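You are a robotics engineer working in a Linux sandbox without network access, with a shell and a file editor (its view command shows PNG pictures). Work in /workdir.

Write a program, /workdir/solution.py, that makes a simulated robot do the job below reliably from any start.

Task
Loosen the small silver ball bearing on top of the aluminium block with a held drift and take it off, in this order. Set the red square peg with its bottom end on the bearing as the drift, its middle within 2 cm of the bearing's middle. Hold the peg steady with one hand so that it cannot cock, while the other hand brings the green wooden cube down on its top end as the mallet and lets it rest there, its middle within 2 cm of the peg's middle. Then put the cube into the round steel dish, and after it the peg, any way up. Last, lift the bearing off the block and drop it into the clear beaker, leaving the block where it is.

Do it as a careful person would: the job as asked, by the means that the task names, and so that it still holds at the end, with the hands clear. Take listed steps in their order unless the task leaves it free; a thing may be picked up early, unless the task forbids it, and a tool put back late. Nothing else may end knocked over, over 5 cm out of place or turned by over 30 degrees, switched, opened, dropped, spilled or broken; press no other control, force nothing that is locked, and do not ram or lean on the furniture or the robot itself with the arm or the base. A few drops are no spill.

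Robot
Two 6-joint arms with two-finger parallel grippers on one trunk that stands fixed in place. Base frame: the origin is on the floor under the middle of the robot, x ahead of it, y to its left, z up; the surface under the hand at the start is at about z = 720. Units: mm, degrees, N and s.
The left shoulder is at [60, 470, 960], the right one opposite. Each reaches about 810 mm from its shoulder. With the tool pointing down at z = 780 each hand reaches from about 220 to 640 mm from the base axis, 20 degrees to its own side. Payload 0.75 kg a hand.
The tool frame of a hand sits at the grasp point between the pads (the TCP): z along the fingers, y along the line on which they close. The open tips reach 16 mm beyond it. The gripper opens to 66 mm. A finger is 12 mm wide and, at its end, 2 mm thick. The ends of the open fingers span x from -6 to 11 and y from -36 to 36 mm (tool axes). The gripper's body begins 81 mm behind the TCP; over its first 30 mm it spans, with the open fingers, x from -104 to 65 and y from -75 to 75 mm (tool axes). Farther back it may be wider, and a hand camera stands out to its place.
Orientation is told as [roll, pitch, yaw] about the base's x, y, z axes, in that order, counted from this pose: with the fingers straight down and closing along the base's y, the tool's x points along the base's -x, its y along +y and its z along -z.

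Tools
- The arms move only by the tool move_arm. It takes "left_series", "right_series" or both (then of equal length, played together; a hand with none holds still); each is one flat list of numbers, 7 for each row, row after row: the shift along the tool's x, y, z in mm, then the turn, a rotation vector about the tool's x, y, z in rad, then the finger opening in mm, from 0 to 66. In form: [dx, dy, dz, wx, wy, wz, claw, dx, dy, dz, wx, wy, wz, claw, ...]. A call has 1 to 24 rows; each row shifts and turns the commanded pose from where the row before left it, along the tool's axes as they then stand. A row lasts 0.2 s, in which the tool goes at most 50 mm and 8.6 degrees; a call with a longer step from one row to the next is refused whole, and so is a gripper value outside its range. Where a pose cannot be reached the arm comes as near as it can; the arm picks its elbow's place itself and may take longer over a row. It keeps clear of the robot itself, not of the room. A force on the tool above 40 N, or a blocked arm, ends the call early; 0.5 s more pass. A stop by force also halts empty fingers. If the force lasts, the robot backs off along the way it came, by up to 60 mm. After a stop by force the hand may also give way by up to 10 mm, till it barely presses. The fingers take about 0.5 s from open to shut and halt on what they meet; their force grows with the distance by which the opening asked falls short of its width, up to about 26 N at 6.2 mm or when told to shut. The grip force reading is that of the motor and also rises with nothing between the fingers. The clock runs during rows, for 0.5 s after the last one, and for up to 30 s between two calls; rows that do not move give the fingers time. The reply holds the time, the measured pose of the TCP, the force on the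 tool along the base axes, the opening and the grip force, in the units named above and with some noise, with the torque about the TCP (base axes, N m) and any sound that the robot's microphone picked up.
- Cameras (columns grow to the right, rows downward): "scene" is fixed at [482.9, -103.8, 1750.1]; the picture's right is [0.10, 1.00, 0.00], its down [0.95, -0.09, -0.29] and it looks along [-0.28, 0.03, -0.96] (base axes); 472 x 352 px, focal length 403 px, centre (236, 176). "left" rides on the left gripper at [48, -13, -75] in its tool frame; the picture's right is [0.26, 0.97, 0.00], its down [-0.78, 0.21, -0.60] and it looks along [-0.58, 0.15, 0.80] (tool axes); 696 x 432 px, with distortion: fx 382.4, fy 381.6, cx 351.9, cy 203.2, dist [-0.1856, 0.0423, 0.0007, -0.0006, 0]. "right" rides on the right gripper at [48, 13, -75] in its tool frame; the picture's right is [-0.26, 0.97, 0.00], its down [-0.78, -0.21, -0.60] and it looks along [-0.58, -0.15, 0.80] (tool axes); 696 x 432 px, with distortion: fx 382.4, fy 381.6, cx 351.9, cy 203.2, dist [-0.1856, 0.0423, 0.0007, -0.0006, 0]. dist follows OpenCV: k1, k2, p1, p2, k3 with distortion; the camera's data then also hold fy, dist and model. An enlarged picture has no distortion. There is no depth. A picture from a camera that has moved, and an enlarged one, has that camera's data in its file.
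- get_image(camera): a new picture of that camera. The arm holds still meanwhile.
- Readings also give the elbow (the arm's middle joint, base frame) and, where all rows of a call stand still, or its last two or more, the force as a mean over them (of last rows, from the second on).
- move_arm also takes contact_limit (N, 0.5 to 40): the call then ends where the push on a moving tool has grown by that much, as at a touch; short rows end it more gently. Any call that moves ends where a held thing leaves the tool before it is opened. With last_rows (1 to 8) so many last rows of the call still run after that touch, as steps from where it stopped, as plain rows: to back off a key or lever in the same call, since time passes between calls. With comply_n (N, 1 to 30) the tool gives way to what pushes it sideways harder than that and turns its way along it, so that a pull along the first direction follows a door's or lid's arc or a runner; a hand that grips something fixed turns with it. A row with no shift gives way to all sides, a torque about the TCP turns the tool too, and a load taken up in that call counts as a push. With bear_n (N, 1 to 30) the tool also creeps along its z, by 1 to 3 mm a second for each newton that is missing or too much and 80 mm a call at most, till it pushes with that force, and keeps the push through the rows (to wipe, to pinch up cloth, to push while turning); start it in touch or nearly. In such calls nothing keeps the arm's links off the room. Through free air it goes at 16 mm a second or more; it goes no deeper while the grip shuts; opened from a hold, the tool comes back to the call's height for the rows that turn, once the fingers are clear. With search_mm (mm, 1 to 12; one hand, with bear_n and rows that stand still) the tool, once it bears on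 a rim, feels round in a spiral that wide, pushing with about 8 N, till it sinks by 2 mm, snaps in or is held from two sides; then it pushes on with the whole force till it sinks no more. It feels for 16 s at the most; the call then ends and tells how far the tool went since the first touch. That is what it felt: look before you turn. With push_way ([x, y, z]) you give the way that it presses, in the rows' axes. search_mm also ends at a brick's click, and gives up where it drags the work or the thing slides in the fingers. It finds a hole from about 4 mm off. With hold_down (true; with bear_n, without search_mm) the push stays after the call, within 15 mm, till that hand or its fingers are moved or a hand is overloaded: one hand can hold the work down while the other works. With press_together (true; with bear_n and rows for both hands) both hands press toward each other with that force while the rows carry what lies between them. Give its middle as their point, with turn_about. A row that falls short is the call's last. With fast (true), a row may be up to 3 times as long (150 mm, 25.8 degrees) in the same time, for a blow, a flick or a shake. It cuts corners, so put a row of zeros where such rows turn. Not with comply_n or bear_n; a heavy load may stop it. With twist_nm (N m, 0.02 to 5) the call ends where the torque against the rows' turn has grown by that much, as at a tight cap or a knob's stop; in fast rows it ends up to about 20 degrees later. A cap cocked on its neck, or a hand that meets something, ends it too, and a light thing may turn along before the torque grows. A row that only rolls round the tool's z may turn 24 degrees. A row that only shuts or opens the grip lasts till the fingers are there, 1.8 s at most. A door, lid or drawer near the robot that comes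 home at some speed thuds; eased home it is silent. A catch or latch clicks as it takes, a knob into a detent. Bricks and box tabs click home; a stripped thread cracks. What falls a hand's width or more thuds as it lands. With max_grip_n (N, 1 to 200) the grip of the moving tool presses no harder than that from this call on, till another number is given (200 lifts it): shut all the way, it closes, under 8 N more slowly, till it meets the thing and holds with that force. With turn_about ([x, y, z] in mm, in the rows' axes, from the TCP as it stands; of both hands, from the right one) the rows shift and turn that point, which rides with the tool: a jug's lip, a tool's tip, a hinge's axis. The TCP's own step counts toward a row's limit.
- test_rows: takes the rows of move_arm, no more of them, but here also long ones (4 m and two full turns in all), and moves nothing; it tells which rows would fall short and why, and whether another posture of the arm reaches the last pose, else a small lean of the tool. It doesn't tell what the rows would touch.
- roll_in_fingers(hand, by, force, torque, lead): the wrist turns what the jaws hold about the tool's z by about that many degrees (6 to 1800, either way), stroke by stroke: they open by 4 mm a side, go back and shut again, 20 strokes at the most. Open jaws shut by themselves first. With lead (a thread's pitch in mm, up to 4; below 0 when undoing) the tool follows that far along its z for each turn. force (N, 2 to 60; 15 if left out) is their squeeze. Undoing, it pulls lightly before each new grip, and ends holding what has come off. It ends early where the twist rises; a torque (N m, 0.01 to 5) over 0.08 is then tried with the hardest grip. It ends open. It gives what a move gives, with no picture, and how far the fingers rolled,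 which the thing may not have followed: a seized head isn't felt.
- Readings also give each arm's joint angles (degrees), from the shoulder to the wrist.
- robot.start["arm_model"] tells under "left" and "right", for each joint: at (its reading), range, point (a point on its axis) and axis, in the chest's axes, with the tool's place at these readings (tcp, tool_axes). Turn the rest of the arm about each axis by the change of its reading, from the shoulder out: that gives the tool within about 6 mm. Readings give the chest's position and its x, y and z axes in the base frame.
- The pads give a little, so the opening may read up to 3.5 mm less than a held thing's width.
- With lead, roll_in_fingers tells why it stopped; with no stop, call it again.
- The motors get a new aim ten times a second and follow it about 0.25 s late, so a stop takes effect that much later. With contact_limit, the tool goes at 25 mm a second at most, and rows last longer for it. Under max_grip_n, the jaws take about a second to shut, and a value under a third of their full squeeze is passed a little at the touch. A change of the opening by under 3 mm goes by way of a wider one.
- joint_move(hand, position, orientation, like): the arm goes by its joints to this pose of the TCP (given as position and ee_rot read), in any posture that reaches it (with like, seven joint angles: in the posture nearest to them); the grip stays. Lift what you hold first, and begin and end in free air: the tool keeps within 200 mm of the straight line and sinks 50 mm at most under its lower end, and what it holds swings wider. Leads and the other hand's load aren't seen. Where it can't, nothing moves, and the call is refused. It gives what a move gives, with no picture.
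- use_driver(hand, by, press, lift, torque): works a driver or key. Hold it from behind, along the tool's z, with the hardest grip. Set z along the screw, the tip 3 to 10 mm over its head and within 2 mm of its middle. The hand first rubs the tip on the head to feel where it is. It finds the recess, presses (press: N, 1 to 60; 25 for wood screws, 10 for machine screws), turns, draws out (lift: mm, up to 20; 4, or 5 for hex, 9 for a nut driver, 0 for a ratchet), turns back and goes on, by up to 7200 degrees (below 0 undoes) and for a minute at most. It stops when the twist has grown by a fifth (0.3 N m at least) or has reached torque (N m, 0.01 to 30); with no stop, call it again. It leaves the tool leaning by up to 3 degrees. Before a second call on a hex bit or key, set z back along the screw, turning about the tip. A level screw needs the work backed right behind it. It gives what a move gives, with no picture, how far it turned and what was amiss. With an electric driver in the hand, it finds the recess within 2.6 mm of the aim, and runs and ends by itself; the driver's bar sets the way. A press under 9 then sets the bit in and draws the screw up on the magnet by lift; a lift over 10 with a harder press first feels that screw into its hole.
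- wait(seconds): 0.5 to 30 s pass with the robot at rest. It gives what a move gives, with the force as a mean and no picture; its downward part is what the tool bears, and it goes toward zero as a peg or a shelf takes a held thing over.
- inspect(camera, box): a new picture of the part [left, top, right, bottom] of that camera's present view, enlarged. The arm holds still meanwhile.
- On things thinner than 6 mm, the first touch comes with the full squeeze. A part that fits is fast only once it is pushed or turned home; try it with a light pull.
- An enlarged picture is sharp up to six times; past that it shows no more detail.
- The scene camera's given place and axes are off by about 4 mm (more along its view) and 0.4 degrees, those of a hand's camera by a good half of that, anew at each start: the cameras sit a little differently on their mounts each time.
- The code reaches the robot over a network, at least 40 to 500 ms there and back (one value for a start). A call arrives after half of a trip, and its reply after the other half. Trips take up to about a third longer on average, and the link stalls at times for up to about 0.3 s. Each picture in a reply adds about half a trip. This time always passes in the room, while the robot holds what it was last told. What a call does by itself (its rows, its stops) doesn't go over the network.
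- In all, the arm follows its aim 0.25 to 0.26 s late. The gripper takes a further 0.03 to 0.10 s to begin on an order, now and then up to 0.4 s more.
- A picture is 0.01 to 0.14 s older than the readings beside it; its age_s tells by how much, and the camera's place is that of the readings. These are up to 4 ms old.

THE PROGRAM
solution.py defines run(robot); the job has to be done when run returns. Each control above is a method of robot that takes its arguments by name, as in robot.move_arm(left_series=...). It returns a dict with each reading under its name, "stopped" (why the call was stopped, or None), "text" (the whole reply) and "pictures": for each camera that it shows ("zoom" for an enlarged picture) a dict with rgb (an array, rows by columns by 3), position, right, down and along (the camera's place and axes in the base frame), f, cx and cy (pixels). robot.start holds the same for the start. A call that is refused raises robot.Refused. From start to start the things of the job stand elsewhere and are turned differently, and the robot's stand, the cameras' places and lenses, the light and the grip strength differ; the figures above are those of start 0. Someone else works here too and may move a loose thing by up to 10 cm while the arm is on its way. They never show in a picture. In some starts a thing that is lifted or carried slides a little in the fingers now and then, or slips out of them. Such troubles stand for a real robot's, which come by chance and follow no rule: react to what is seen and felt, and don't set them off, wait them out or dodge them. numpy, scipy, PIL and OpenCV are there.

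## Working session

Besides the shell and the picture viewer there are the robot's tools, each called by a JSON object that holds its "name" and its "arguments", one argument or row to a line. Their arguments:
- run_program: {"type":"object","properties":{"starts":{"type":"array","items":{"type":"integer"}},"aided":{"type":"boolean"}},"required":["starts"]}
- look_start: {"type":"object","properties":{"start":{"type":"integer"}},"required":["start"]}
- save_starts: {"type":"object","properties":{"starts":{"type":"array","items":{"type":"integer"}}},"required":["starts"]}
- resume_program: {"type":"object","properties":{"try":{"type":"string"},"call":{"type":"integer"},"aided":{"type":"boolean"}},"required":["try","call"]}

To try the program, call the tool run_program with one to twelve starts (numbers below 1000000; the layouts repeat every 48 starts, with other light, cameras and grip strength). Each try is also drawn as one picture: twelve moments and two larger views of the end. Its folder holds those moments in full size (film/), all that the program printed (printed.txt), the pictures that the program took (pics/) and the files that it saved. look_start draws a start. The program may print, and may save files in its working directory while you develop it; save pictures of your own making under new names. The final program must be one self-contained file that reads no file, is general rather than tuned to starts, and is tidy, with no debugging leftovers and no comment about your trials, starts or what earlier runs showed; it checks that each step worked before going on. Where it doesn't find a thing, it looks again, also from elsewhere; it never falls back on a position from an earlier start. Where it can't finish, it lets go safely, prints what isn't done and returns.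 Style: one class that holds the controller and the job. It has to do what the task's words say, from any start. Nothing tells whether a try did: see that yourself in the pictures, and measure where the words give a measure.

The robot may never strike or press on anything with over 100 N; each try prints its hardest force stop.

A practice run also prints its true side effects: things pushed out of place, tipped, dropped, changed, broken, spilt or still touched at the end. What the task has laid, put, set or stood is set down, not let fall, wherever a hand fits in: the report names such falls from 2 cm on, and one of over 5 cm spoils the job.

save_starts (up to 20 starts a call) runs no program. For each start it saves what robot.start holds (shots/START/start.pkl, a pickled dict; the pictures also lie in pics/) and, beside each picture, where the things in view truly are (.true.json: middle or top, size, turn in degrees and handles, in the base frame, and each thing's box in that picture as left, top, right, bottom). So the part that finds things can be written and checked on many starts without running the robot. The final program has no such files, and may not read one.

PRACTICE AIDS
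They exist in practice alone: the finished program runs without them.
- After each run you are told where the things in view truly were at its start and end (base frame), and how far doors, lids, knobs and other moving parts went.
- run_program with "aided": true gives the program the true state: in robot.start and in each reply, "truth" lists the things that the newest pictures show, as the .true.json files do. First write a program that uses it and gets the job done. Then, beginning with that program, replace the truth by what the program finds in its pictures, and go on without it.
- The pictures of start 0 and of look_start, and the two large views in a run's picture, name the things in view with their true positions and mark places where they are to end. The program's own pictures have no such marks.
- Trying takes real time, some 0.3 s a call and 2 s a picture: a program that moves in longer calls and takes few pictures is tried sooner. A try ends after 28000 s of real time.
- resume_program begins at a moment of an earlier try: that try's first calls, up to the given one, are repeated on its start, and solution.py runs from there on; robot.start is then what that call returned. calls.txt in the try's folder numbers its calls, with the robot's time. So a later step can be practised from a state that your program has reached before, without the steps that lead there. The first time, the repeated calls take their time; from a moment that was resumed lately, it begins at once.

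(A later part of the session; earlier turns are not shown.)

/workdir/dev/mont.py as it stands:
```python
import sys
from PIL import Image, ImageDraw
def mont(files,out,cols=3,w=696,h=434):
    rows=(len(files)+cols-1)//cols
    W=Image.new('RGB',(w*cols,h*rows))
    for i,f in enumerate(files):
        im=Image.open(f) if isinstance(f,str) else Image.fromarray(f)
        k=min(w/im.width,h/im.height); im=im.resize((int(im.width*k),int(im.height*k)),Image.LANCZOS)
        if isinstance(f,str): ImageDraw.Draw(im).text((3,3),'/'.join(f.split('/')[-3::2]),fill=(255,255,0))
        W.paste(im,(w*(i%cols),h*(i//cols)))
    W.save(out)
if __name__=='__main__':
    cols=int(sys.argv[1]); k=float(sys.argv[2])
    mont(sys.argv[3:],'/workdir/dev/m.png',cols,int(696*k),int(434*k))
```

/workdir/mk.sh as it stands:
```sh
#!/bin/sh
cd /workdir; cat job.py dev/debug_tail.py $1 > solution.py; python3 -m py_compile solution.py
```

```bash
cd /workdir && sed -n 1250,1610p job.py; cat dev/debug_tail.py dev/mkfault.py
```

```text
                local = np.radians(previous[:3, :3].T @ step[3:] / parts)
                row = [*(previous[:3, :3].T @ step[:3] / parts), *local, opening]
                previous = nudge(previous, step / parts)
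                rows.append(([float(value) for value in row], previous))
        for first in range(0, len(rows), 24):
            batch, before = rows[first:first + 24], self.tool(hand)
            reply = self.robot.move_arm(**{hand + '_series': [value for row, _ in batch for value in row]})
            self.command[hand], self.opening[hand] = batch[-1][1], batch[-1][0][6]
            self.read(reply)
            self.forget_flex(hand, *apart(self.tool(hand), before))
            if reply['stopped']:
                self.command[hand] = self.tool_reading(reply, hand)
                self.swing(hand, self.q[hand])
                raise RuntimeError(f"the {hand} arm was stopped ({reply['stopped']})")
            if self.load[hand] and self.opening[hand] == 0 and not self.grips(hand, self.load[hand]):
                raise RuntimeError(f'the {self.load[hand]} has slipped')

    def follow(self, hand, path, pace, start=None):
        """Follow joint angles at up to pace mm a row, commanding ahead of sag and friction.

        The last command leaves the friction out, so that the arm at rest doesn't creep on.
        Returns the way in which each joint last turned.
        """
        path = np.vstack([self.q[hand] if start is None else start, path])
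        tools = arm_chain(hand, path)[0]
        distance, angle = apart(tools[1:], tools[:-1])
        effort = np.max([distance / pace, angle / 6, np.abs(np.diff(path, axis=0)).max(1) / 6], axis=0)
        effort = np.append(0, np.cumsum(effort))
        phases = np.linspace(0, np.pi, int(1.6 * effort[-1]) + 3)
        aims = np.column_stack([np.interp(effort[-1] * (1 - np.cos(phases)) / 2, effort, joint)
                                for joint in path.T])

        def command(q, way):
            sag, band = joint_lag(hand, q)
            trim = (self.trim[hand] * [1 - way, 1 + way]).sum(0) / 2
            return arm_chain(hand, q - sag + band * way - trim)[0]

        commands, way = [], np.zeros(6)
        for before, q in zip(aims, aims[1:]):
            way = np.clip(way + (q - before) / 0.06, -1, 1)
            commands.append(command(q, way))
        commands += 3 * commands[-1:] + [command(aims[-1], np.zeros(6))]
        self.send(hand, commands, [self.opening[hand]] * len(commands))
        return way

    def move(self, hand, path, pace):
        """Follow a path through free air, and learn from what it missed."""
        way = self.follow(hand, path, pace)
        miss = np.clip(self.q[hand] - path[-1], -0.5, 0.5)
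        self.trim[hand] = np.clip(self.trim[hand] + 0.4 * miss * [1 - way, 1 + way], -0.7, 0.7)

    def straight(self, hand, start, T):
        """The joint angles along the straight line from one tool pose to another."""
        path = self.solve(hand, np.array([nudge(start, share * difference(T, start))
                                          for share in np.linspace(0, 1, 7)[1:]]))
        if np.isnan(path).any():
            raise RuntimeError(f'the {hand} arm cannot reach that far')
        return path

    def reach(self, hand, T, within=1.2):
        """Go straight to a nearby pose, and correct a miss of more than within mm sideways."""
        for _ in range(3):
            self.move(hand, self.straight(hand, self.tool(hand), T), 10)
            miss = difference(self.tool(hand), T)
            if np.hypot(miss[0], miss[1]) < within and abs(miss[2]) < 2.5 * within:
                return

    def lower(self, hand, T):
        """Sink to a pose and on, until something underneath holds the hand back."""
        aim, start = self.tool(hand), None
        for above in (4, 1, -1, -3, -5, -7, -9, -11, -13):
            height, step = self.tool(hand)[2, 3], aim[2, 3] - T[2, 3] - above
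            path = self.straight(hand, aim, shifted(T, above * UP))
            self.follow(hand, path, 3, start)
            aim, start = shifted(T, above * UP), path[-1]
            now = self.tool(hand)[2, 3]
            if height - now < 0.35 * step and now - aim[2, 3] > 1.5 + np.clip(now - T[2, 3], 0, 4):
                return
        raise RuntimeError(f'the {hand} hand met nothing to rest on')

    def back_off(self, hand):
        """Draw the hand out of close quarters, the way that has most room."""
        T, burden = self.tool(hand), self.burden(hand)
        steps = np.arange(8, 41, 8)[:, None]
        if self.load[hand]:
            veers = np.vstack([np.zeros(3), 0.6 * turn(2, np.arange(0, 360, 45))[..., 0]])
            shifts = [steps * UP + np.maximum(steps - 12, 0) * veer for veer in veers]
        else:
            shifts = [1.2 * steps * way for way in (UP, -T[:3, 2], unit(UP - T[:3, 2]))]
        paths = [self.solve(hand, shifted(T, shift)) for shift in shifts]
        paths = [path for path in paths if not np.isnan(path).any()]
        rooms = [np.minimum(self.clearance(hand, path, *burden), 25) for path in paths]
        merits = [room.min() + room.mean() / 3 - min(strain(path[-1]), 4) for room, path in zip(rooms, paths)]
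        if paths:
            self.move(hand, paths[np.argmax(merits)], 10)

    def travel(self, hand, T, opening=WIDE_OPEN):
        """Go to a pose by a free route; empty fingers take on the opening once they are clear."""
        distance, angle = apart(T, self.tool(hand))
        if distance + angle > 40 and self.clearance(hand, self.q[hand][None], *self.burden(hand))[0] < 14:
            self.back_off(hand)
        if not self.load[hand] and self.opening[hand] != opening:
            self.set_fingers(hand, [opening] * 2)
        goal = self.solve(hand, T)
        if np.isnan(goal).any():
            raise RuntimeError(f'the {hand} arm cannot reach that far')
        self.move(hand, self.route(hand, goal), 24 if self.load[hand] else 36)

    def park(self, hand):
        if apart(self.tool(hand), lookout(hand))[0] > 40:
            self.travel(hand, lookout(hand))

    def set_fingers(self, hand, openings):
        self.send(hand, [self.command[hand]] * len(openings), openings)

    def open_fingers(self, hand, opening):
        self.set_fingers(hand, [*np.arange(max(self.width[hand] - 3, 0), opening - 3, 4), opening, opening])

    def grips(self, hand, name):
        return -4.5 < self.width[hand] - SIZE[name][0] < 2.5

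    # ----------------------------------------------------------------- steps

    def clear_view(self):
        """Take both hands from their first places to the lookouts, upward first if anything is near."""
        for hand in HANDS:
            if self.clearance(hand, self.q[hand][None], WIDE_OPEN)[0] < 30:
                self.swing(hand, self.solve(hand, shifted(self.tool(hand), 120 * UP)))
            self.swing(hand, self.solve(hand, lookout(hand)))

    def watch(self, hand, name, near):
        """Go where the hand's camera sees a thing, and make sure of its place."""
        tried = []
        for T in self.viewpoints(hand, name, near):
            if len(tried) < 2 and all(apart(T, earlier)[0] > 50 for earlier in tried):
                tried.append(T)
                self.travel(hand, T)
                self.glance()
                if self.look(hand, name)[name]:
                    return
        self.suspect(name)
        raise RuntimeError(f'the {hand} camera does not see the {name} in its place')

    def grasp(self, hand, name, T):
        """Bring the fingers round a thing, guided by the hand's camera, and shut them."""
        hold, opening = inverse(self.where(name)) @ T, self.roomy_opening(hand, name, T)
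        if sum(apart(T, self.tool(hand))) > 20:
            self.watch(hand, name, backed_off(T))
            self.travel(hand, backed_off(self.where(name) @ hold), opening)
            if self.look(hand, name)[name] is False:
                raise RuntimeError(f'the {name} is not where it was')
        above = 6 * UP if name == 'bearing' else 0
        for _ in range(3):
            self.reach(hand, shifted(self.where(name) @ hold, above))
            if self.look(hand, name)[name] is False:
                raise RuntimeError(f'the {name} is not between the fingers')
            if np.linalg.norm(difference(self.tool(hand), self.where(name) @ hold)[:2]) < 1.6:
                break
        if name == 'bearing':
            self.lower(hand, self.where(name) @ hold)
        width = SIZE[name][0]
        self.set_fingers(hand, [*np.arange(min(width + 12, self.opening[hand] - 4), width - 9, -4), 0, 0])
        if not self.grips(hand, name):
            self.open_fingers(hand, opening)
            raise RuntimeError(f'the grasp of the {name} failed')

    def pick(self, name, target, hands=HANDS):
        """Lift a thing, held so that it can go to the target if that is possible; gives the hand."""
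        if name != 'cube':
            self.release_peg()
        hands = [hand for hand in hands if hand != self.holder]
        choice = self.choose_grasp(name, target, hands) or self.choose_grasp(name, 'table', hands)
        if not choice:
            raise RuntimeError(f'no hand can get at the {name}')
        hand, T = choice
        self.grasp(hand, name, T)
        self.attach(hand, name)
        self.back_off(hand)
        self.look(hand)
        return hand

    def put(self, hand, target):
        """Set the hand's load down on or in the target and open the fingers, without leaving."""
        name = self.load[hand]

        def goal():
            T = self.choose_goal(hand, target)
            if T is None:
                raise RuntimeError(f'the {hand} hand cannot bring the {name} to the {target}')
            return T

        if target != 'table':
            self.watch(hand, target, shifted(goal(), 30 * UP))
        for attempt in range(3):
            self.travel(hand, shifted(goal(), 25 * UP))
            seen = self.look(hand, target)
            if seen.get(name) is False and target != 'table':
                raise RuntimeError(f'the {name} sits wrongly in the fingers')
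            T = goal()
            if sum(apart(shifted(T, 25 * UP), self.tool(hand))) > 25:
                continue
            if target == 'beaker':
                self.reach(hand, shifted(T, 20 * UP))
                self.reach(hand, T, 2.5)
                break
            planned = T @ self.estimate(name)
            self.reach(hand, shifted(T, 9 * UP))
            self.lower(hand, T)
            self.look(hand)
            miss = difference(self.where(name), planned)
            seated = np.hypot(miss[0], miss[1]) < 4 and abs(miss[2]) < 5 and np.hypot(miss[3], miss[4]) < 5
            if seated or (target == 'table' and attempt):
                break
            self.reach(hand, shifted(self.tool(hand), 20 * UP), 5)
        else:
            raise RuntimeError(f'the {name} would not settle on the {target}')
        self.open_fingers(hand, self.roomy_opening(hand, name, self.tool(hand)))
        self.detach(hand, target)
        if target == 'beaker':
            self.loosen(name, [10, 10, 0, 0, 0, 0])
        elif self.look(hand, name)[name] is False:
            raise RuntimeError(f'the {name} did not stay on the {target}')

    def transfer(self, name, target):
        """Bring a thing to the target, by way of the table if one grasp won't do."""
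        for _ in range(3):
            if self.rests_on(name, target):
                return
            hand = self.pick(name, target)
            self.put(hand, 'table' if self.choose_goal(hand, target) is None else target)
            self.park(hand)
            self.release_peg()
            if self.still_there(name) is False:
                self.search(name)
        if not self.rests_on(name, target):
            raise RuntimeError(f'the {name} could not be brought to the {target}')

    def set_aside(self, name):
        self.release_peg()
        hand = self.pick(name, 'table')
        self.put(hand, 'table')
        self.park(hand)

    def lay_cube_ready(self):
        """Move the cube if it lies too near the block, or where the mallet hand can't get at it."""
        self.mallet = self.mallet or ('left' if self.where('cube')[1, 3] > 20 else 'right')
        gap = np.linalg.norm((self.where('cube') - self.where('block'))[:2, 3])
        if gap < 110 or not self.choose_grasp('cube', 'table', [self.mallet]):
            self.set_aside('cube')

    def hold_peg(self):
        """Take hold of the standing peg from the side, leaving room for the mallet."""
        hand = OTHER[self.mallet]
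        tools, costs = self.rate_holds(self.where('peg'), 8)
        if not np.isfinite(costs.min()):
            self.set_aside('peg')
            raise RuntimeError('the peg could not be held as it stood')
        self.grasp(hand, 'peg', tools[costs.argmin()])
        self.holder, self.hold = hand, self.tool(hand)
        self.steady_peg()

    def steady_peg(self):
        """Bear down lightly, so that the peg stays seated, and look at how it stands."""
        self.follow(self.holder, self.straight(self.holder, self.tool(self.holder), shifted(self.hold, -2 * UP)), 2)
        self.loosen('peg', [1.5, 1.5, 0.3, 1, 1, 2])
        if self.look(self.holder, 'peg')['peg'] is False or not self.grips(self.holder, 'peg'):
            self.release_peg()
            raise RuntimeError('the peg is not held as it should be')

    def strike(self):
        """Hold the peg with one hand while the other brings the cube to rest on it."""
        if not self.holder:
            self.hold_peg()
        self.pick('cube', 'peg', [self.mallet])
        if self.tool(self.holder)[2, 3] > self.hold[2, 3] + 0.7:
            self.steady_peg()
        self.put(self.mallet, 'peg')
        self.back_off(self.mallet)
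        self.read(self.robot.wait(seconds=2))
        self.look(self.mallet, 'cube')
        if not (self.grips(self.holder, 'peg') and self.rests_on('cube', 'peg') and self.rests_on('peg', 'bearing')):
            raise RuntimeError('the cube does not rest on the held peg')
        self.struck = True

    def release_peg(self):
        hand, self.holder = self.holder, None
        if hand:
            self.open_fingers(hand, self.roomy_opening(hand, 'peg', self.tool(hand)))
            self.loosen('peg', [1, 1, 0.3, 1, 1, 1])
            self.look(hand, 'peg')
            self.park(hand)

    def work(self):
        """Do what is left of the job, in its order."""
        self.survey()
        if not self.struck:
            if not self.rests_on('bearing', 'block') and not self.mirages['block']:
                self.suspect('block')
                self.suspects.add('bearing')
                self.survey()
            self.lay_cube_ready()
            self.transfer('bearing', 'block')
            self.transfer('peg', 'bearing')
            self.strike()
        self.transfer('cube', 'dish')
        self.transfer('peg', 'dish')
        if not self.rests_on('bearing', 'beaker'):
            self.empty_beaker = self.beaker_floor()
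            self.transfer('bearing', 'beaker')
        self.survey()
        if self.undone():
            raise RuntimeError('the last look shows that the job is not done')

    def undone(self):
        steps = [] if self.struck else ['striking the held peg on the bearing with the cube']
        return steps + [f'putting the {name} into the {target}'
                        for name, target in (('cube', 'dish'), ('peg', 'dish'), ('bearing', 'beaker'))
                        if not self.rests_on(name, target)]

    def withdraw(self, fully):
        """After a setback: set down what is still carried, and take the hands out of the way."""
        self.read(self.robot.wait(seconds=1))
        for hand in HANDS:
            self.doubt(hand)
            name = self.load[hand]
            if name and (self.opening[hand] or self.width[hand] < SIZE[name][0] - 6):
                self.last_place[name] = self.where(name)[:3, 3]
                self.load[hand] = None
                del self.base[name]
                self.back_off(hand)
            elif name:
                self.put(hand, 'table')
            if hand != self.holder:
                self.park(hand)
        if fully:
            self.release_peg()

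    def run(self):
        troubles = (RuntimeError, self.robot.Refused)
        for attempt in range(12):
            try:
                if attempt:
                    self.withdraw(fully=attempt % 2 == 0)
                else:
                    self.clear_view()
                self.work()
                print('The job is done.')
                return
            except troubles as trouble:
                print(f'Setback: {trouble}.')
        try:
            self.withdraw(fully=True)
        except troubles as trouble:
            print(f'The hands are not clear: {trouble}.')
        print('Not done:', '; '.join(self.undone()))


def run(robot):
    Job(robot).run()


# ======================================================= development wrapper
import time as _time, pickle as _pickle, traceback as _tb, copy as _copy
np.set_printoptions(precision=1, suppress=True, linewidth=200)
_NAMES={'square peg':'peg','wooden cube':'cube','aluminium block':'block','ball bearing':'bearing','steel parts dish':'dish','lab beaker':'beaker'}
LIMIT=450
class _Spy:
    def __init__(s,r): s._r=r; s.n=0; s.t=0; s.truth={}; s.start=r.start; s.Refused=r.Refused
    def __getattr__(s,k):
        f=getattr(s._r,k)
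        def g(**kw):
            s.n+=1
            if s.n>LIMIT: raise KeyboardInterrupt('call limit')
            r=f(**kw); s.t=r.get('time_s',s.t); s.last=r
            if r.get('pictures'): s.truth={_NAMES[t['name']]:t for t in r.get('truth',[]) if t['name'] in _NAMES}
            if r.get('stopped'): print('   STOP',k,r['stopped'],r['text'][:300].replace('\n',' | '))
            return r
        return g
class Debug(Job):
    def __init__(s,robot):
        super().__init__(_Spy(robot)); s.states={}; s.notes=[]; s.canvas=None
    def p(s,*a):
        with open('log.txt','a') as f: print(f'[{s.robot.n} {s.robot.t:.0f}s]',*a,file=f)
    def photograph(s,camera,box=None):
        v=super().photograph(camera,box); v.n=s.robot.n; v.canvas=v.rgb.copy(); s.view=v
        s.states[v.n]=_copy.deepcopy({k:getattr(s,k) for k in('q','width','load','holder','base','mean','cov','opening')}); s.states[v.n]['camera']=camera; s.states[v.n]['truth']=s.robot.truth
        return v
    def match(s,view,name,guesses,spread):
        f=super().match(view,name,guesses,spread); s.fit=f; return f
    def recognise(s,view,name,play=np.zeros(6),strict=False):
        s.fit=None; r=super().recognise(view,name,play,strict); f=s.fit
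        if r is not None: s.notes.append(f"{name[:4]}{'' if r else '!'}"+(f" {f.quality:.2f}/{f.surprise:.0f}" if f else ''))
        if f and hasattr(view,'canvas'):
            for p in f.edges.pixels: cv2.circle(view.canvas,(int(p[0]*16),int(p[1]*16)),18,(0,255,255) if r else (255,0,255),-1,cv2.LINE_AA,4)
        return r
    def errs(s):
        o=''
        for n,t in s.robot.truth.items():
            if n in s.base and n in('peg','cube','bearing'): o+=f" {n[:2]}{(s.where(n)[:3,3]-t['centre']).round().astype(int)}"+(f"t{t['tilt']}" if t.get('tilt') else '')
        return o
    def look(s,hand,aim=None):
        s.notes=[]; r=super().look(hand,aim); s.p('look',hand[0],aim or '','|',', '.join(s.notes),'|',s.errs(), ('grip '+str(s.estimate(s.load[hand])[:3,3])+str(Rotation.from_matrix(s.estimate(s.load[hand])[:3,:3]).as_euler('zxy',degrees=True)[2:])) if s.load[hand] else '')
        im=s.view.canvas; cv2.putText(im,f'{s.view.n} {hand[0]} {aim or ""}',(5,425),0,.8,(255,255,0),2); cv2.imwrite(f'look_{s.view.n:03d}.jpg',im[...,::-1]); return r
    def glance(s):
        s.notes=[]
        try: super().glance()
        finally:
            if '!' in ''.join(s.notes): s.p('glance',', '.join(s.notes))
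    def find(s,camera,name):
        s.ex=[]; r=super().find(camera,name); s.p('find',camera,name,r and s.where(name)[:3,3],s.ex); return r
    def share(s,a,b):
        floor = np.concatenate([ring_outline(radius, -40, 4 * radius, PLAIN)[0] for radius in range(3, 31, 3)])
        floor = apply(inverse(s.eye('scene')) @ s.where('beaker'), floor)
        d=np.abs(colours(a,floor,3)-colours(b,floor,3)).max(1); return f'{np.mean(d>.08):.3f} med {np.median(d):.3f}'
    def beaker_floor(s):
        v=super().beaker_floor()
        if s.empty_beaker: s.p('beaker change',s.share(v,s.empty_beaker))
        return v
    def examine(s,camera,name,point):
        f=super().examine(camera,name,point); s.ex.append(round(float(f.quality),2) if f else 0); return f
    def reach(s,hand,T,within=1.2):
        n=s.robot.n; super().reach(hand,T,within); d=difference(s.tool(hand),T)
        if s.robot.n-n>2 or abs(d[2])>2: s.p('  reach',s.robot.n-n,d[:3])
    def lower(s,hand,T):
        n=s.robot.n
        try: super().lower(hand,T)
        finally: s.p('  lower',s.robot.n-n,difference(s.tool(hand),T),s.robot.last.get(hand+'_ft_force'))
    def grasp(s,hand,name,T):
        s.p('GRASP',hand,name,T[:3,3],f'tilt {np.degrees(np.arctan2(-T[2,0],-T[2,2])):.0f} q',s.solve(hand,T).round())
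        super().grasp(hand,name,T); s.p('  width',s.width[hand],'force',s.robot.last[hand+'_grasp_force'])
    def put(s,hand,target):
        s.p('PUT',hand,s.load[hand],target); n=s.load[hand]; super().put(hand,target)
        if target in SIZE: s.p('  off',s.where(n)[:3,3]-s.where(target)[:3,3],{k:(t['centre'],t.get('tilt')) for k,t in s.robot.truth.items() if k in(n,target)})
_print=print
def print(*a,**k):
    _print(*a,**k)
    if 'file' not in k:
        with open('log.txt','a') as f: _print(*a,file=f)
def run(robot):
    j=Debug(robot); t0=_time.process_time()
    try: j.run()
    except (Exception,KeyboardInterrupt): _tb.print_exc(); print(_tb.format_exc())
    j.p('cpu',round(_time.process_time()-t0),'offsets',j.mean[j.slot['left','joints']],j.mean[j.slot['right','joints']])
    _pickle.dump(j.states,open('states.pkl','wb'))
import sys; sys.path[:0]=['/workdir','/workdir/dev']
from fit0 import truth
# usage: start:name:target:share ...
plan={}
for a in sys.argv[1:]:
    k,name,target,share=a.split(':'); p=truth(int(k)%48)['cube'][:2,3]; plan[(round(p[0]),round(p[1]))]=(name,target,float(share))
open('/workdir/dev/fault_tail.py','w').write(f'''
PLAN={plan!r}
_Debug=Debug
class Debug(_Debug):
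    fault=None; armed=False
    def survey(s):
        super().survey()
        if s.fault is None:
            c=s.where('cube')[:2,3]; s.fault=PLAN[min(PLAN,key=lambda k:np.linalg.norm(c-k))]; print('FAULT',s.fault)
    def pick(s,name,target,hands=HANDS):
        s.armed=s.fault[:2]==(name,target); s.skip=s.fault[2]>0 if s.armed else 0
        return super().pick(name,target,hands)
    def send(s,hand,commands,openings):
        if s.armed and s.load[hand] and len(commands)>4:
            if s.skip: s.skip=0
            else:
                s.armed=False; k=max(2,int(abs(s.fault[2])*(len(commands)-4))); super().send(hand,commands[:k],openings[:k]); s.fault=(None,)*3
                w=s.width[hand]+8; print('DROP at',s.where(s.load[hand])[:3,3])
                r=s.robot.move_arm(**{{hand+'_series':[0,0,0,0,0,0,w]*4+[0,0,0,0,0,0,0]*3}})
                s.read(r); s.command[hand]=s.tool_reading(r,hand); s.swing(hand,s.q[hand]); raise RuntimeError('injected drop')
        return super().send(hand,commands,openings)
''')
```

```bash
cd /workdir && export OMP_NUM_THREADS=1 OPENBLAS_NUM_THREADS=1 && python3 dev/mkfault.py 195:peg:dish:0.5 199:peg:dish:-0.7 201:peg:bearing:0.4 202:peg:bearing:0.8 203:bearing:beaker:0.4 204:cube:peg:0.7 205:cube:dish:0.3 206:peg:bearing:-0.7 207:bearing:beaker:-0.8 208:peg:dish:0.85 && ./mk.sh dev/fault_tail.py
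```

```text
(no output)
```

{"name": "run_program", "arguments": {
  "starts": [195,199,201,202,203,204,205,206,207,208],
  "aided": true
}}

```text
start 195: the program ran to its end; ended at 438 s after 230 calls; force stops 0; side effects: none; picture: runs/020_start195/film.png
truly, at the start (base frame, mm): square peg middle [394.0, -60.0, 757.0], turned -44.0 degrees; ball bearing middle [470.0, -100.0, 769.0], turned -90.0 degrees; wooden cube middle [500.0, -338.0, 740.0], turned -133.0 degrees; steel parts dish middle [353.0, -372.0, 741.0], turned 140.0 degrees; lab beaker middle [288.0, -47.0, 767.0], turned -69.0 degrees; aluminium block middle [470.0, -100.0, 743.0], turned -90.0 degrees
truly, at the end (base frame, mm): square peg middle [367.0, -393.0, 771.0], turned -150.0 degrees; ball bearing middle [290.0, -54.0, 727.0], turned -85.0 degrees; wooden cube middle [342.0, -351.0, 754.0], turned -60.0 degrees; steel parts dish middle [353.0, -372.0, 741.0], turned 140.0 degrees; lab beaker middle [288.0, -47.0, 767.0], turned -69.0 degrees; log book middle [508.0, 760.0, 1060.0], turned -88.0 degrees; computer tower middle [510.0, 762.0, 888.0], turned -90.0 degrees; video lead middle [666.0, 407.0, 755.0]
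FAULT ('peg', 'dish', 0.5)
DROP at [ 456.6 -269.4  854.6]
Setback: injected drop.
The job is done.

start 199: the program ran to its end; ended at 546 s after 270 calls; force stops 0; side effects: none; picture: runs/020_start199/film.png
truly, at the start (base frame, mm): square peg middle [495.0, 132.0, 757.0], turned 99.0 degrees; ball bearing middle [370.0, -50.0, 769.0], turned -90.0 degrees; wooden cube middle [452.0, -83.0, 740.0], turned 49.0 degrees; steel parts dish middle [331.0, -254.0, 741.0], turned -40.0 degrees; lab beaker middle [216.0, 125.0, 767.0], turned 75.0 degrees; aluminium block middle [370.0, -50.0, 743.0], turned -90.0 degrees; keyboard middle [650.0, 190.0, 733.0], turned -87.0 degrees; video lead middle [566.0, 458.0, 755.0]
truly, at the end (base frame, mm): square peg middle [308.0, -253.0, 771.0], turned 90.0 degrees; ball bearing middle [216.0, 128.0, 727.0], turned -91.0 degrees; wooden cube middle [355.0, -253.0, 754.0], turned -1.0 degrees; steel parts dish middle [331.0, -254.0, 741.0], turned -40.0 degrees; lab beaker middle [216.0, 125.0, 767.0], turned 75.0 degrees; log book middle [408.0, 810.0, 1060.0], turned -88.0 degrees; video lead middle [566.0, 458.0, 755.0]; computer tower middle [410.0, 812.0, 888.0], turned -90.0 degrees
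FAULT ('peg', 'dish', -0.7)
DROP at [373.4 -44.2 839.4]
Setback: injected drop.
   STOP move_arm stopped in row 10 (right hand): the held thing left the tool; the commanded pose is now the measured one time_s: 367.9 | left_position: [326.2, 474.4, 1035.0] | left_ee_rot: [0.2, -11.1, -69.1] | left_ft_force: [4.0, 0.4, 1.6] | left_torque: [0.02, 0.3, -0.05] | left_gripper_width: 65.7 | left_grasp_force: 0.0 | left_joint angles: [-9.0, -19.3, 0.0, 115.4, 10.8, 81.5, -79.5] | left_elbow: [19.6, 463.5, 1264.5] | right_p
Setback: the right arm was stopped (stopped in row 10 (right hand): the held thing left the tool; the commanded pose is now the measured one).
The job is done.

start 201: the program ran to its end; ended at 556 s after 260 calls; force stops 0; side effects: none; picture: runs/020_start201/film.png
truly, at the start (base frame, mm): square peg middle [493.0, 209.0, 757.0], turned 29.0 degrees; ball bearing middle [420.0, -50.0, 769.0], turned -90.0 degrees; wooden cube middle [479.0, -346.0, 740.0], turned -108.0 degrees; steel parts dish middle [260.0, -84.0, 741.0], turned 95.0 degrees; lab beaker middle [341.0, 96.0, 767.0], turned 86.0 degrees; aluminium block middle [420.0, -50.0, 743.0], turned -90.0 degrees
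truly, at the end (base frame, mm): square peg middle [262.0, -109.0, 771.0], turned -90.0 degrees; ball bearing middle [331.0, 102.0, 727.0], turned -90.0 degrees; wooden cube middle [263.0, -59.0, 754.0], turned -90.0 degrees; steel parts dish middle [260.0, -84.0, 741.0], turned 95.0 degrees; lab beaker middle [333.0, 95.0, 767.0], turned 83.0 degrees; log book middle [458.0, 810.0, 1060.0], turned -88.0 degrees; video lead middle [616.0, 457.0, 755.0]; computer tower middle [460.0, 812.0, 888.0], turned -90.0 degrees
FAULT ('peg', 'bearing', 0.4)
DROP at [461.  112.2 836.7]
Setback: injected drop.
The job is done.

start 202: the program ran to its end; ended at 478 s after 243 calls; force stops 0; side effects: none; picture: runs/020_start202/film.png
truly, at the start (base frame, mm): square peg middle [513.0, 36.0, 757.0], turned 16.0 degrees; ball bearing middle [470.0, -50.0, 769.0], turned -90.0 degrees; wooden cube middle [484.0, -297.0, 740.0], turned 59.0 degrees; steel parts dish middle [308.0, -103.0, 741.0], turned -113.0 degrees; lab beaker middle [276.0, 154.0, 767.0], turned -65.0 degrees; aluminium block middle [470.0, -50.0, 743.0], turned -90.0 degrees
truly, at the end (base frame, mm): square peg middle [284.0, -101.0, 771.0], turned 0.0 degrees; ball bearing middle [277.0, 153.0, 727.0], turned -127.0 degrees; wooden cube middle [332.0, -104.0, 754.0], turned -90.0 degrees; steel parts dish middle [308.0, -103.0, 741.0], turned -113.0 degrees; lab beaker middle [276.0, 154.0, 767.0], turned -65.0 degrees; log book middle [508.0, 810.0, 1060.0], turned -88.0 degrees; computer tower middle [510.0, 812.0, 888.0], turned -90.0 degrees; video lead middle [666.0, 457.0, 755.0]
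FAULT ('peg', 'bearing', 0.8)
DROP at [411.5   1.7 849.2]
Setback: injected drop.
The job is done.

start 203: the program ran to its end; ended at 476 s after 245 calls; force stops 0; side effects: none; picture: runs/020_start203/film.png
truly, at the start (base frame, mm): square peg middle [545.0, 82.0, 757.0], turned 135.0 degrees; ball bearing middle [470.0, -50.0, 769.0], turned -90.0 degrees; wooden cube middle [549.0, -220.0, 740.0], turned -132.0 degrees; steel parts dish middle [364.0, -296.0, 741.0], turned 40.0 degrees; lab beaker middle [447.0, 184.0, 767.0], turned -6.0 degrees; aluminium block middle [470.0, -50.0, 743.0], turned -90.0 degrees; computer mouse middle [770.0, -140.0, 739.0], turned -98.0 degrees
truly, at the end (base frame, mm): square peg middle [380.0, -317.0, 771.0], turned 30.0 degrees; ball bearing middle [449.0, 184.0, 727.0], turned -109.0 degrees; wooden cube middle [354.0, -274.0, 754.0], turned -60.0 degrees; steel parts dish middle [364.0, -296.0, 741.0], turned 40.0 degrees; lab beaker middle [447.0, 184.0, 767.0], turned -6.0 degrees; log book middle [508.0, 810.0, 1060.0], turned -88.0 degrees; computer tower middle [510.0, 812.0, 888.0], turned -90.0 degrees; video lead middle [666.0, 457.0, 755.0]
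FAULT ('bearing', 'beaker', 0.4)
DROP at [467.7  27.  844.2]
Setback: injected drop.
The job is done.

start 204: the program ran to its end; ended at 579 s after 284 calls; force stops 0; side effects: none; picture: runs/020_start204/film.png
truly, at the start (base frame, mm): square peg middle [436.0, 161.0, 757.0], turned -42.0 degrees; ball bearing middle [420.0, -50.0, 769.0], turned -90.0 degrees; wooden cube middle [445.0, -196.0, 740.0], turned 46.0 degrees; steel parts dish middle [295.0, -171.0, 741.0], turned -82.0 degrees; lab beaker middle [306.0, 46.0, 767.0], turned 141.0 degrees; aluminium block middle [420.0, -50.0, 743.0], turned -90.0 degrees
truly, at the end (base frame, mm): square peg middle [272.0, -159.0, 771.0], turned 149.0 degrees; ball bearing middle [303.0, 48.0, 727.0], turned -85.0 degrees; wooden cube middle [317.0, -182.0, 754.0], turned 150.0 degrees; steel parts dish middle [295.0, -171.0, 741.0], turned -82.0 degrees; lab beaker middle [306.0, 46.0, 767.0], turned 141.0 degrees; log book middle [458.0, 810.0, 1060.0], turned -88.0 degrees; video lead middle [616.0, 457.0, 755.0]; computer tower middle [460.0, 812.0, 888.0], turned -90.0 degrees
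FAULT ('cube', 'peg', 0.7)
DROP at [ 431.1 -148.9  872.9]
Setback: injected drop.
The job is done.

start 205: the program ran to its end; ended at 494 s after 238 calls; force stops 0; side effects: none; picture: runs/020_start205/film.png
truly, at the start (base frame, mm): square peg middle [454.0, 120.0, 757.0], turned 125.0 degrees; ball bearing middle [470.0, 0.0, 769.0], turned -90.0 degrees; wooden cube middle [493.0, -191.0, 740.0], turned -124.0 degrees; steel parts dish middle [304.0, -217.0, 741.0], turned 133.0 degrees; lab beaker middle [310.0, 131.0, 767.0], turned 165.0 degrees; aluminium block middle [470.0, 0.0, 743.0], turned -90.0 degrees
truly, at the end (base frame, mm): square peg middle [329.0, -204.0, 771.0], turned -150.0 degrees; ball bearing middle [299.0, 140.0, 727.0], turned -89.0 degrees; wooden cube middle [284.0, -228.0, 754.0], turned -60.0 degrees; steel parts dish middle [304.0, -217.0, 741.0], turned 133.0 degrees; lab beaker middle [310.0, 131.0, 767.0], turned 165.0 degrees; log book middle [508.0, 860.0, 1060.0], turned -88.0 degrees; video lead middle [666.0, 507.0, 755.0]
FAULT ('cube', 'dish', 0.3)
DROP at [449.6 -42.7 919. ]
Setback: injected drop.
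The job is done.

start 206: the program ran to its end; ended at 515 s after 240 calls; force stops 0; side effects: none; picture: runs/020_start206/film.png
truly, at the start (base frame, mm): square peg middle [339.0, 140.0, 757.0], turned 151.0 degrees; ball bearing middle [470.0, 0.0, 769.0], turned -90.0 degrees; wooden cube middle [496.0, -194.0, 740.0], turned 166.0 degrees; steel parts dish middle [301.0, -45.0, 741.0], turned -174.0 degrees; lab beaker middle [308.0, 249.0, 767.0], turned 29.0 degrees; aluminium block middle [470.0, 0.0, 743.0], turned -90.0 degrees
truly, at the end (base frame, mm): square peg middle [275.0, -45.0, 771.0], turned -90.0 degrees; ball bearing middle [311.0, 244.0, 727.0], turned -91.0 degrees; wooden cube middle [327.0, -43.0, 754.0], turned 90.0 degrees; steel parts dish middle [301.0, -45.0, 741.0], turned -174.0 degrees; lab beaker middle [308.0, 249.0, 767.0], turned 29.0 degrees; log book middle [508.0, 860.0, 1060.0], turned -88.0 degrees; video lead middle [666.0, 508.0, 755.0]
FAULT ('peg', 'bearing', -0.7)
DROP at [337.  141.  784.2]
Setback: injected drop.
The job is done.

start 207: the program ran to its end; ended at 618 s after 302 calls; force stops 0; side effects: none; picture: runs/020_start207/film.png
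truly, at the start (base frame, mm): square peg middle [342.0, -3.0, 757.0], turned 151.0 degrees; ball bearing middle [420.0, -50.0, 769.0], turned -90.0 degrees; wooden cube middle [424.0, -145.0, 740.0], turned -176.0 degrees; steel parts dish middle [295.0, -263.0, 741.0], turned 81.0 degrees; lab beaker middle [417.0, 150.0, 767.0], turned -158.0 degrees; aluminium block middle [420.0, -50.0, 743.0], turned -90.0 degrees
truly, at the end (base frame, mm): square peg middle [274.0, -249.0, 771.0], turned -120.0 degrees; ball bearing middle [407.0, 167.0, 727.0], turned 130.0 degrees; wooden cube middle [318.0, -274.0, 754.0], turned -120.0 degrees; steel parts dish middle [295.0, -263.0, 741.0], turned 81.0 degrees; lab beaker middle [417.0, 150.0, 767.0], turned -158.0 degrees; log book middle [458.0, 810.0, 1060.0], turned -88.0 degrees; computer tower middle [460.0, 812.0, 888.0], turned -90.0 degrees; video lead middle [616.0, 457.0, 755.0]
FAULT ('bearing', 'beaker', -0.8)
DROP at [409.8 -54.3 805.4]
Setback: injected drop.
Setback: the block has been moved.
The job is done.

start 208: the program ran to its end; ended at 440 s after 203 calls; force stops 0; side effects: none; picture: runs/020_start208/film.png
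truly, at the start (base frame, mm): square peg middle [461.0, 189.0, 757.0], turned -127.0 degrees; ball bearing middle [420.0, 0.0, 769.0], turned -90.0 degrees; wooden cube middle [342.0, -149.0, 740.0], turned 157.0 degrees; steel parts dish middle [271.0, -278.0, 741.0], turned 90.0 degrees; lab beaker middle [318.0, 202.0, 767.0], turned -101.0 degrees; aluminium block middle [420.0, 0.0, 743.0], turned -90.0 degrees
truly, at the end (base frame, mm): square peg middle [245.0, -261.0, 786.0], turned 67.0 degrees; ball bearing middle [319.0, 199.0, 727.0], turned -107.0 degrees; wooden cube middle [250.0, -276.0, 754.0], turned 178.0 degrees; steel parts dish middle [271.0, -278.0, 741.0], turned 90.0 degrees; lab beaker middle [318.0, 202.0, 767.0], turned -101.0 degrees; video lead middle [616.0, 508.0, 755.0]; log book middle [458.0, 860.0, 1060.0], turned -88.0 degrees
FAULT ('peg', 'dish', 0.85)
DROP at [ 322.5 -273.   870.5]
Setback: injected drop.
The job is done.
```

```bash
cd /workdir && grep -n -A14 "DROP" runs/020_start208/log.txt | cut -c1-220; echo ------; grep -n -A40 "DROP" runs/020_start207/log.txt | cut -c1-220; python3 dev/digest.py runs/020_* | cut -c1-260
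```

```text
65:DROP at [ 322.5 -273.   870.5]
66-Setback: injected drop.
67-[154 339s] find scene peg [ 253.1 -273.5  745.9] [0, 0, 0.84]
68-[157 339s] look l  | fing 0.70/0, bloc! 0.55/1 |  pe[  8 -12 -40]t90 be[-5  0  0] cu[-4  1  0] 
69-[158 339s] look r  | fing 0.95/0, cube! 0.48/2, peg! 0.81/37, bloc 0.63/3 |  pe[  8 -12 -40]t90 be[-5  0  0] cu[-4  1  0] 
70-[159 339s] GRASP left bearing [417.6  -1.  784.5] tilt 15 q [53. 50. 66.  1. 48. -8.]
71-[163 369s] glance cube! 0.45/3, cube 0.65/2, peg 0.83/1, dish 0.65/4, bloc 0.73/1, beak 0.70/1
72-[164 369s] look l bearing | fing 0.90/0, bear 0.61/0, bloc 0.61/4 |  pe[  8 -12 -40]t90 be[-5  0  1] cu[-4  1  0] 
73-[167 375s] look l bearing | fing 0.94/0, bear 0.61/1, bloc 0.62/1 |  pe[  8 -12 -40]t90 be[-5  0  1] cu[-4  1  0] 
74-[169 379s] look l bearing | fing 0.94/0, bear 0.73/0, bloc 0.70/3 |  pe[  8 -12 -40]t90 be[-4  0  1] cu[-4  1  0] 
75-[171 382s] look l bearing | fing 0.94/0, bear 0.73/1, bloc 0.72/1 |  pe[  8 -12 -40]t90 be[-4  0  1] cu[-4  1  0] 
76-[176 394s]   lower 5 [ 0.5 -0.8 -1.1 -0.3 -0.2 -0.1] [-2.3, 2.8, -0.7]
77-[177 396s]   width 20.7 force 33.1
78-[179 400s] look l  | bloc 0.72/5 |  pe[  8 -12 -40]t90 be[-4  0  1] cu[-4  1  0] grip [ 3.9  0.  13.7][-164.9]
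79-[179 400s] PUT left bearing beaker
------
93:DROP at [409.8 -54.3 805.4]
94-Setback: injected drop.
95-[212 438s] find scene bearing [378.1 -60.9 723.5] [0.86]
96-[213 438s] look l  | fing 0.67/0, bloc 0.83/0, beak! 0.56/2 |  pe[ 5 -3  0] be[ 6 -4  1]t180 cu[ 4 -3  0] 
97-[214 438s] look r  | fing 0.90/1, cube 0.86/1, peg 0.71/2, dish 0.69/0, bloc 0.81/1, beak! 0.55/1 |  pe[ 5 -3  0] be[ 6 -4  1]t180 cu[ 4 -3  0] 
98-[215 438s] beaker change 0.000 med 0.001
99-[215 438s] GRASP left bearing [377.3 -59.4 738.7] tilt 20 q [59. 57. 62.  0. 43. -1.]
100-[219 457s] look l bearing | fing 0.92/0, bear 0.65/2, bloc 0.81/2 |  pe[ 5 -3  0] be[ 6 -3  0]t180 cu[ 4 -3  0] 
101-[222 462s] look l bearing | fing 0.93/0, bear 0.86/3 |  pe[ 5 -3  0] be[ 6 -3  0]t180 cu[ 4 -3  0] 
102-[225 468s] look l bearing | fing 0.82/1, bear 0.70/3 |  pe[ 5 -3  0] be[ 6 -3  0]t180 cu[ 4 -3  0] 
103-[229 477s]   lower 4 [ 1.  -2.3  1.1 -0.4 -0.2  0.3] [4.0, -8.3, 0.3]
104-[230 479s]   width 20.8 force 22.0
105-[232 483s] look l  |  |  pe[ 5 -3  0] be[ 5 -3  0]t180 cu[ 4 -3  0] grip [ 6.9  0.  15. ][20.5]
106-[232 483s] PUT left bearing beaker
107-[237 490s] find scene block [438.8 -57.5 743. ] [0.78]
108-[237 490s] glance cube 0.88/1, peg 0.80/1, dish 0.50/3, bloc! 0.84/35, bloc! 0.15/4, bloc 0.78/0
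109-Setback: the block has been moved.
110-[238 493s] PUT left bearing table
111-[240 499s] look l table |  |  pe[ 5 -3  0] be[ 6 -3  1]t155 cu[ 4 -3  0] grip [ 6.9  0.  15. ][20.5]
112-[245 511s]   lower 4 [ 1.4 -1.5 -1.2 -0.3 -0.4 -0. ] [-2.2, 3.3, 0.4]
113-[246 511s] look l  |  |  pe[ 5 -3  0] be[ 6 -2  0]t155 cu[ 4 -3  0] grip [ 6.9  0.  15. ][20.5]
114-[248 514s] look l bearing | fing 0.94/0, bear 0.57/3 |  pe[ 5 -3  0] be[ 7 -4  0]t180 cu[ 4 -3  0] 
115-[259 528s] look l  | fing 0.69/0, bloc 0.80/2, beak! 0.55/1 |  pe[ 5 -3  0] be[ 6 -3  0]t180 cu[ 4 -3  0] 
116-[260 528s] look r  | fing 0.90/1, cube 0.85/1, peg 0.72/1, dish 0.70/0, bloc 0.80/2, beak! 0.54/0 |  pe[ 6 -3  0] be[ 6 -3  0]t180 cu[ 4 -3  0] 
117-[261 528s] beaker change 0.000 med 0.001
118-[261 528s] GRASP left bearing [320.9  41.  737.7] tilt 5 q [ 58.  45.  86.   2.  47. -17.]
119-[265 553s] look l bearing | fing 0.95/0, bear 0.85/1, bloc 0.79/1 |  pe[ 6 -3  0] be[ 7 -2  1]t180 cu[ 4 -3  0] 
120-[268 558s] look l bearing | fing 0.93/1, bear 0.85/1 |  pe[ 6 -3  0] be[ 7 -2  1]t180 cu[ 4 -3  0] 
121-[271 563s] look l bearing | fing 0.93/1, bear 0.86/1 |  pe[ 6 -3  0] be[ 7 -2  1]t180 cu[ 4 -3  0] 
122-[276 575s]   lower 5 [ 2.2 -1.7 -1.  -0.6 -0.4  0. ] [-1.1, 1.6, 0.4]
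123-[277 577s]   width 20.7 force 22.1
124-[279 581s] look l  |  |  pe[ 6 -3  0] be[ 7 -2  1]t180 cu[ 4 -3  0] grip [ 5.   0.  12.3][5.7]
125-[279 581s] PUT left bearing beaker
126-[283 588s] look l beaker | beak 0.75/1, bloc 0.80/1 |  pe[ 6 -3  0] be[ 7 -3  2]t174 cu[ 5 -3  0] grip [ 5.   0.  12.3][5.8]
127-[285 592s] look l beaker | beak 0.68/1, bloc 0.81/0 |  pe[ 6 -3  0] be[ 7 -4  2]t174 cu[ 5 -3  0] grip [ 5.   0.  12.2][5.8]
128-[288 598s]   reach 3 [-0.4  0.3 -0. ]
129-[290 604s]   off [ -0.2   0.2 -40.1] {'bearing': ([414.0, 150.0, 831.0], 174), 'beaker': ([417.0, 150.0, 767.0], 0)}
130-[294 614s] beaker change 0.215 med 0.019
131-[300 614s] beaker change 0.217 med 0.019
132-[301 614s] look l  | fing 0.70/0, bloc 0.78/1, beak! 0.55/0 |  pe[ 6 -3  0] be[ 14 -22   0] cu[ 4 -3  0] 
133-[302 614s] look r  | fing 0.90/1, cube 0.85/1, peg 0.72/1, dish 0.70/0, bloc 0.63/2, beak! 0.50/1 |  pe[ 6 -3  0] be[ 14 -22   0] cu[ 5 -2  0] 
020_start195 rpe5 [1] lpe-65 rcu10 [0] rcu10 rpe10 <<Setback: injected drop.>> <find scene peg [> rpe45 rbe5 bc0.253
020_start199 rcu5 >table lpe25 [1] lpe-65 rcu5 SLID4 [2] rcu5 rpe5 <<Setback: injected drop.>> >table <<STOP move_arm stopped in row 10 (right hand): the held thing left the >> <<Setback: the right arm was stopped (stopped in row 10 (right hand): th>> <find sc
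020_start201 lpe30 <<Setback: injected drop.>> <find scene peg [411.4> lpe10 >table lpe-20 [0] lpe-60 rcu10 [0] rcu10 rpe5 lbe25 bc0.273
020_start202 lpe40 <<Setback: injected drop.>> <find scene peg [356.6> lpe20 SLID3 [1] lpe-60 rcu15 [2] rcu15 SLID7 rpe15 lbe30 bc0.276
020_start203 lpe30 [3] lpe65 rcu20 [1] rcu25 rpe15 lbe30 <<Setback: injected drop.>> <find scene bearing [464.1> bc0.000 lbe15
020_start204 lpe35 [1] lpe-60 rcu5 <<Setback: injected drop.>> <find scene cube [> rcu-15 >table lpe-60 rcu15 [1] rcu5 rpe5 rbe10 bc0.279
020_start205 lpe25 [2] lpe-60 rcu30 [1] rcu30 <<Setback: injected drop.>> <find scene cube [> rcu-5 rpe-25 lbe20 bc0.258
020_start206 lpe30 <<Setback: injected drop.>> >table lpe30 [1] lpe-65 rcu25 SLID5 [0] rcu25 rpe25 SLID3 lbe20 bc0.268
020_start207 rcu5 >table rpe5 [2] lpe-65 rcu10 [1] rcu10 rpe5 lbe25 <<Setback: injected drop.>> <find scene bearing [378.1> bc0.000 lbe20 <find scene block [438.8> <<Setback: the block has been moved.>> >table lbe5
020_start208 lpe20 [1] lpe-60 rcu15 [2] rcu15 rpe15 <<Setback: injected drop.>> <find scene peg [> lbe15 bc0.280
```

View /workdir/runs/020_start208/film.png

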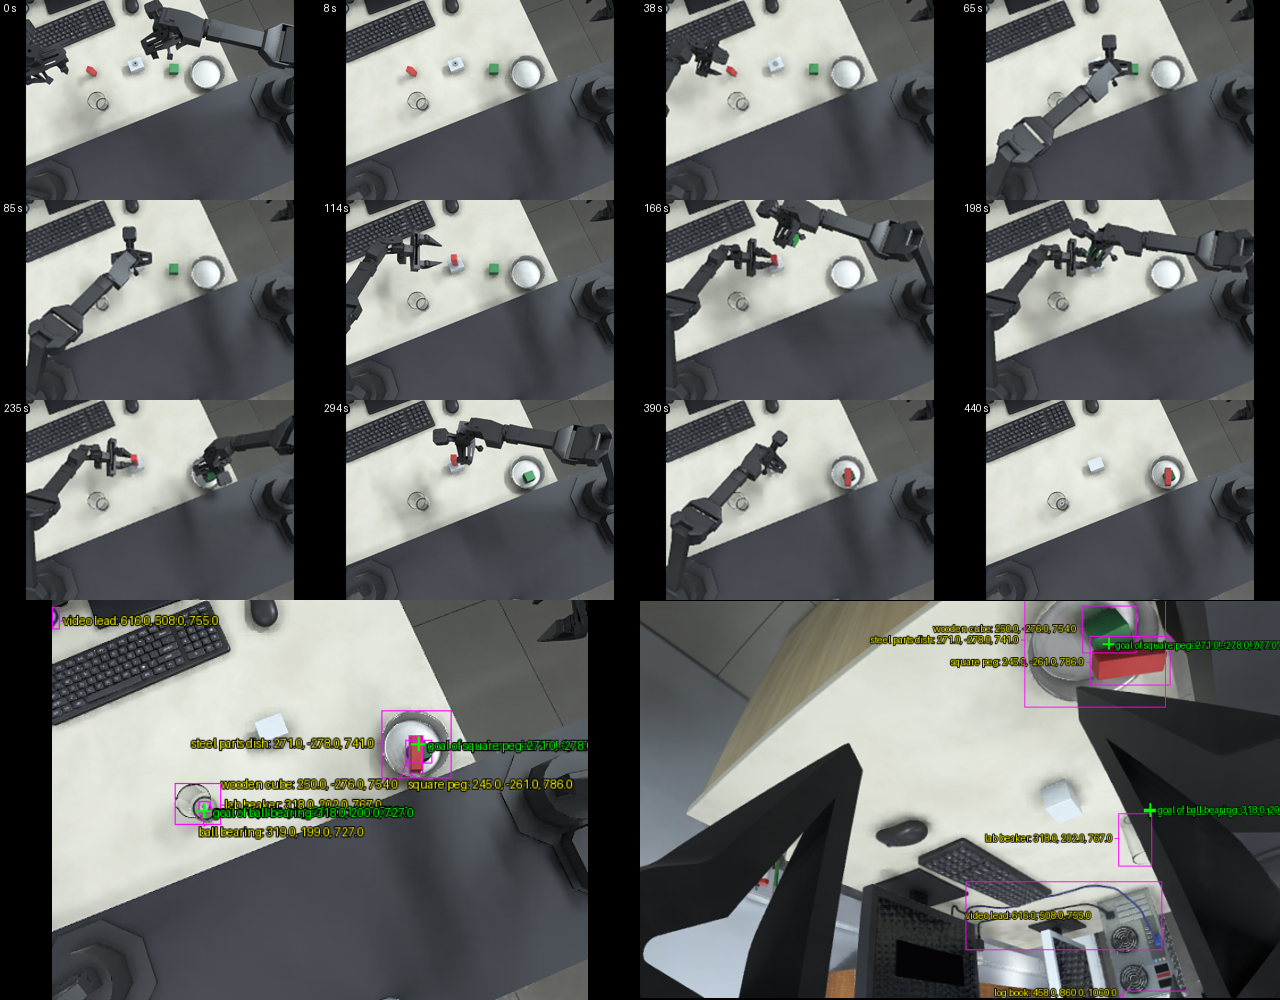

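```bash
cd /workdir && cat dev/show.py; ls runs/020_start207 | tail -30; python3 dev/show.py 020_start207:219,222,225,232
```

```text
from replay import *
from mont import mont
ims=[]
for a in sys.argv[1:]:
    d,ns=a.split(':'); P={n:f for n,st,f in pictures('runs/'+d)}
    for n in eval('['+ns+']'):
        im=load(P[n])['rgb'].copy(); cv2.putText(im,f'{d[-3:]} {n}',(5,20),0,.6,(255,0,0),2); ims.append(im)
mont(ims,'/workdir/dev/m.png',4,472,352)
look_169.jpg
look_171.jpg
look_177.jpg
look_179.jpg
look_188.jpg
look_191.jpg
look_193.jpg
look_213.jpg
look_214.jpg
look_219.jpg
look_222.jpg
look_225.jpg
look_232.jpg
look_240.jpg
look_246.jpg
look_248.jpg
look_259.jpg
look_260.jpg
look_265.jpg
look_268.jpg
look_271.jpg
look_279.jpg
look_283.jpg
look_285.jpg
look_301.jpg
look_302.jpg
pics
printed.txt
solution.py
states.pkl
```

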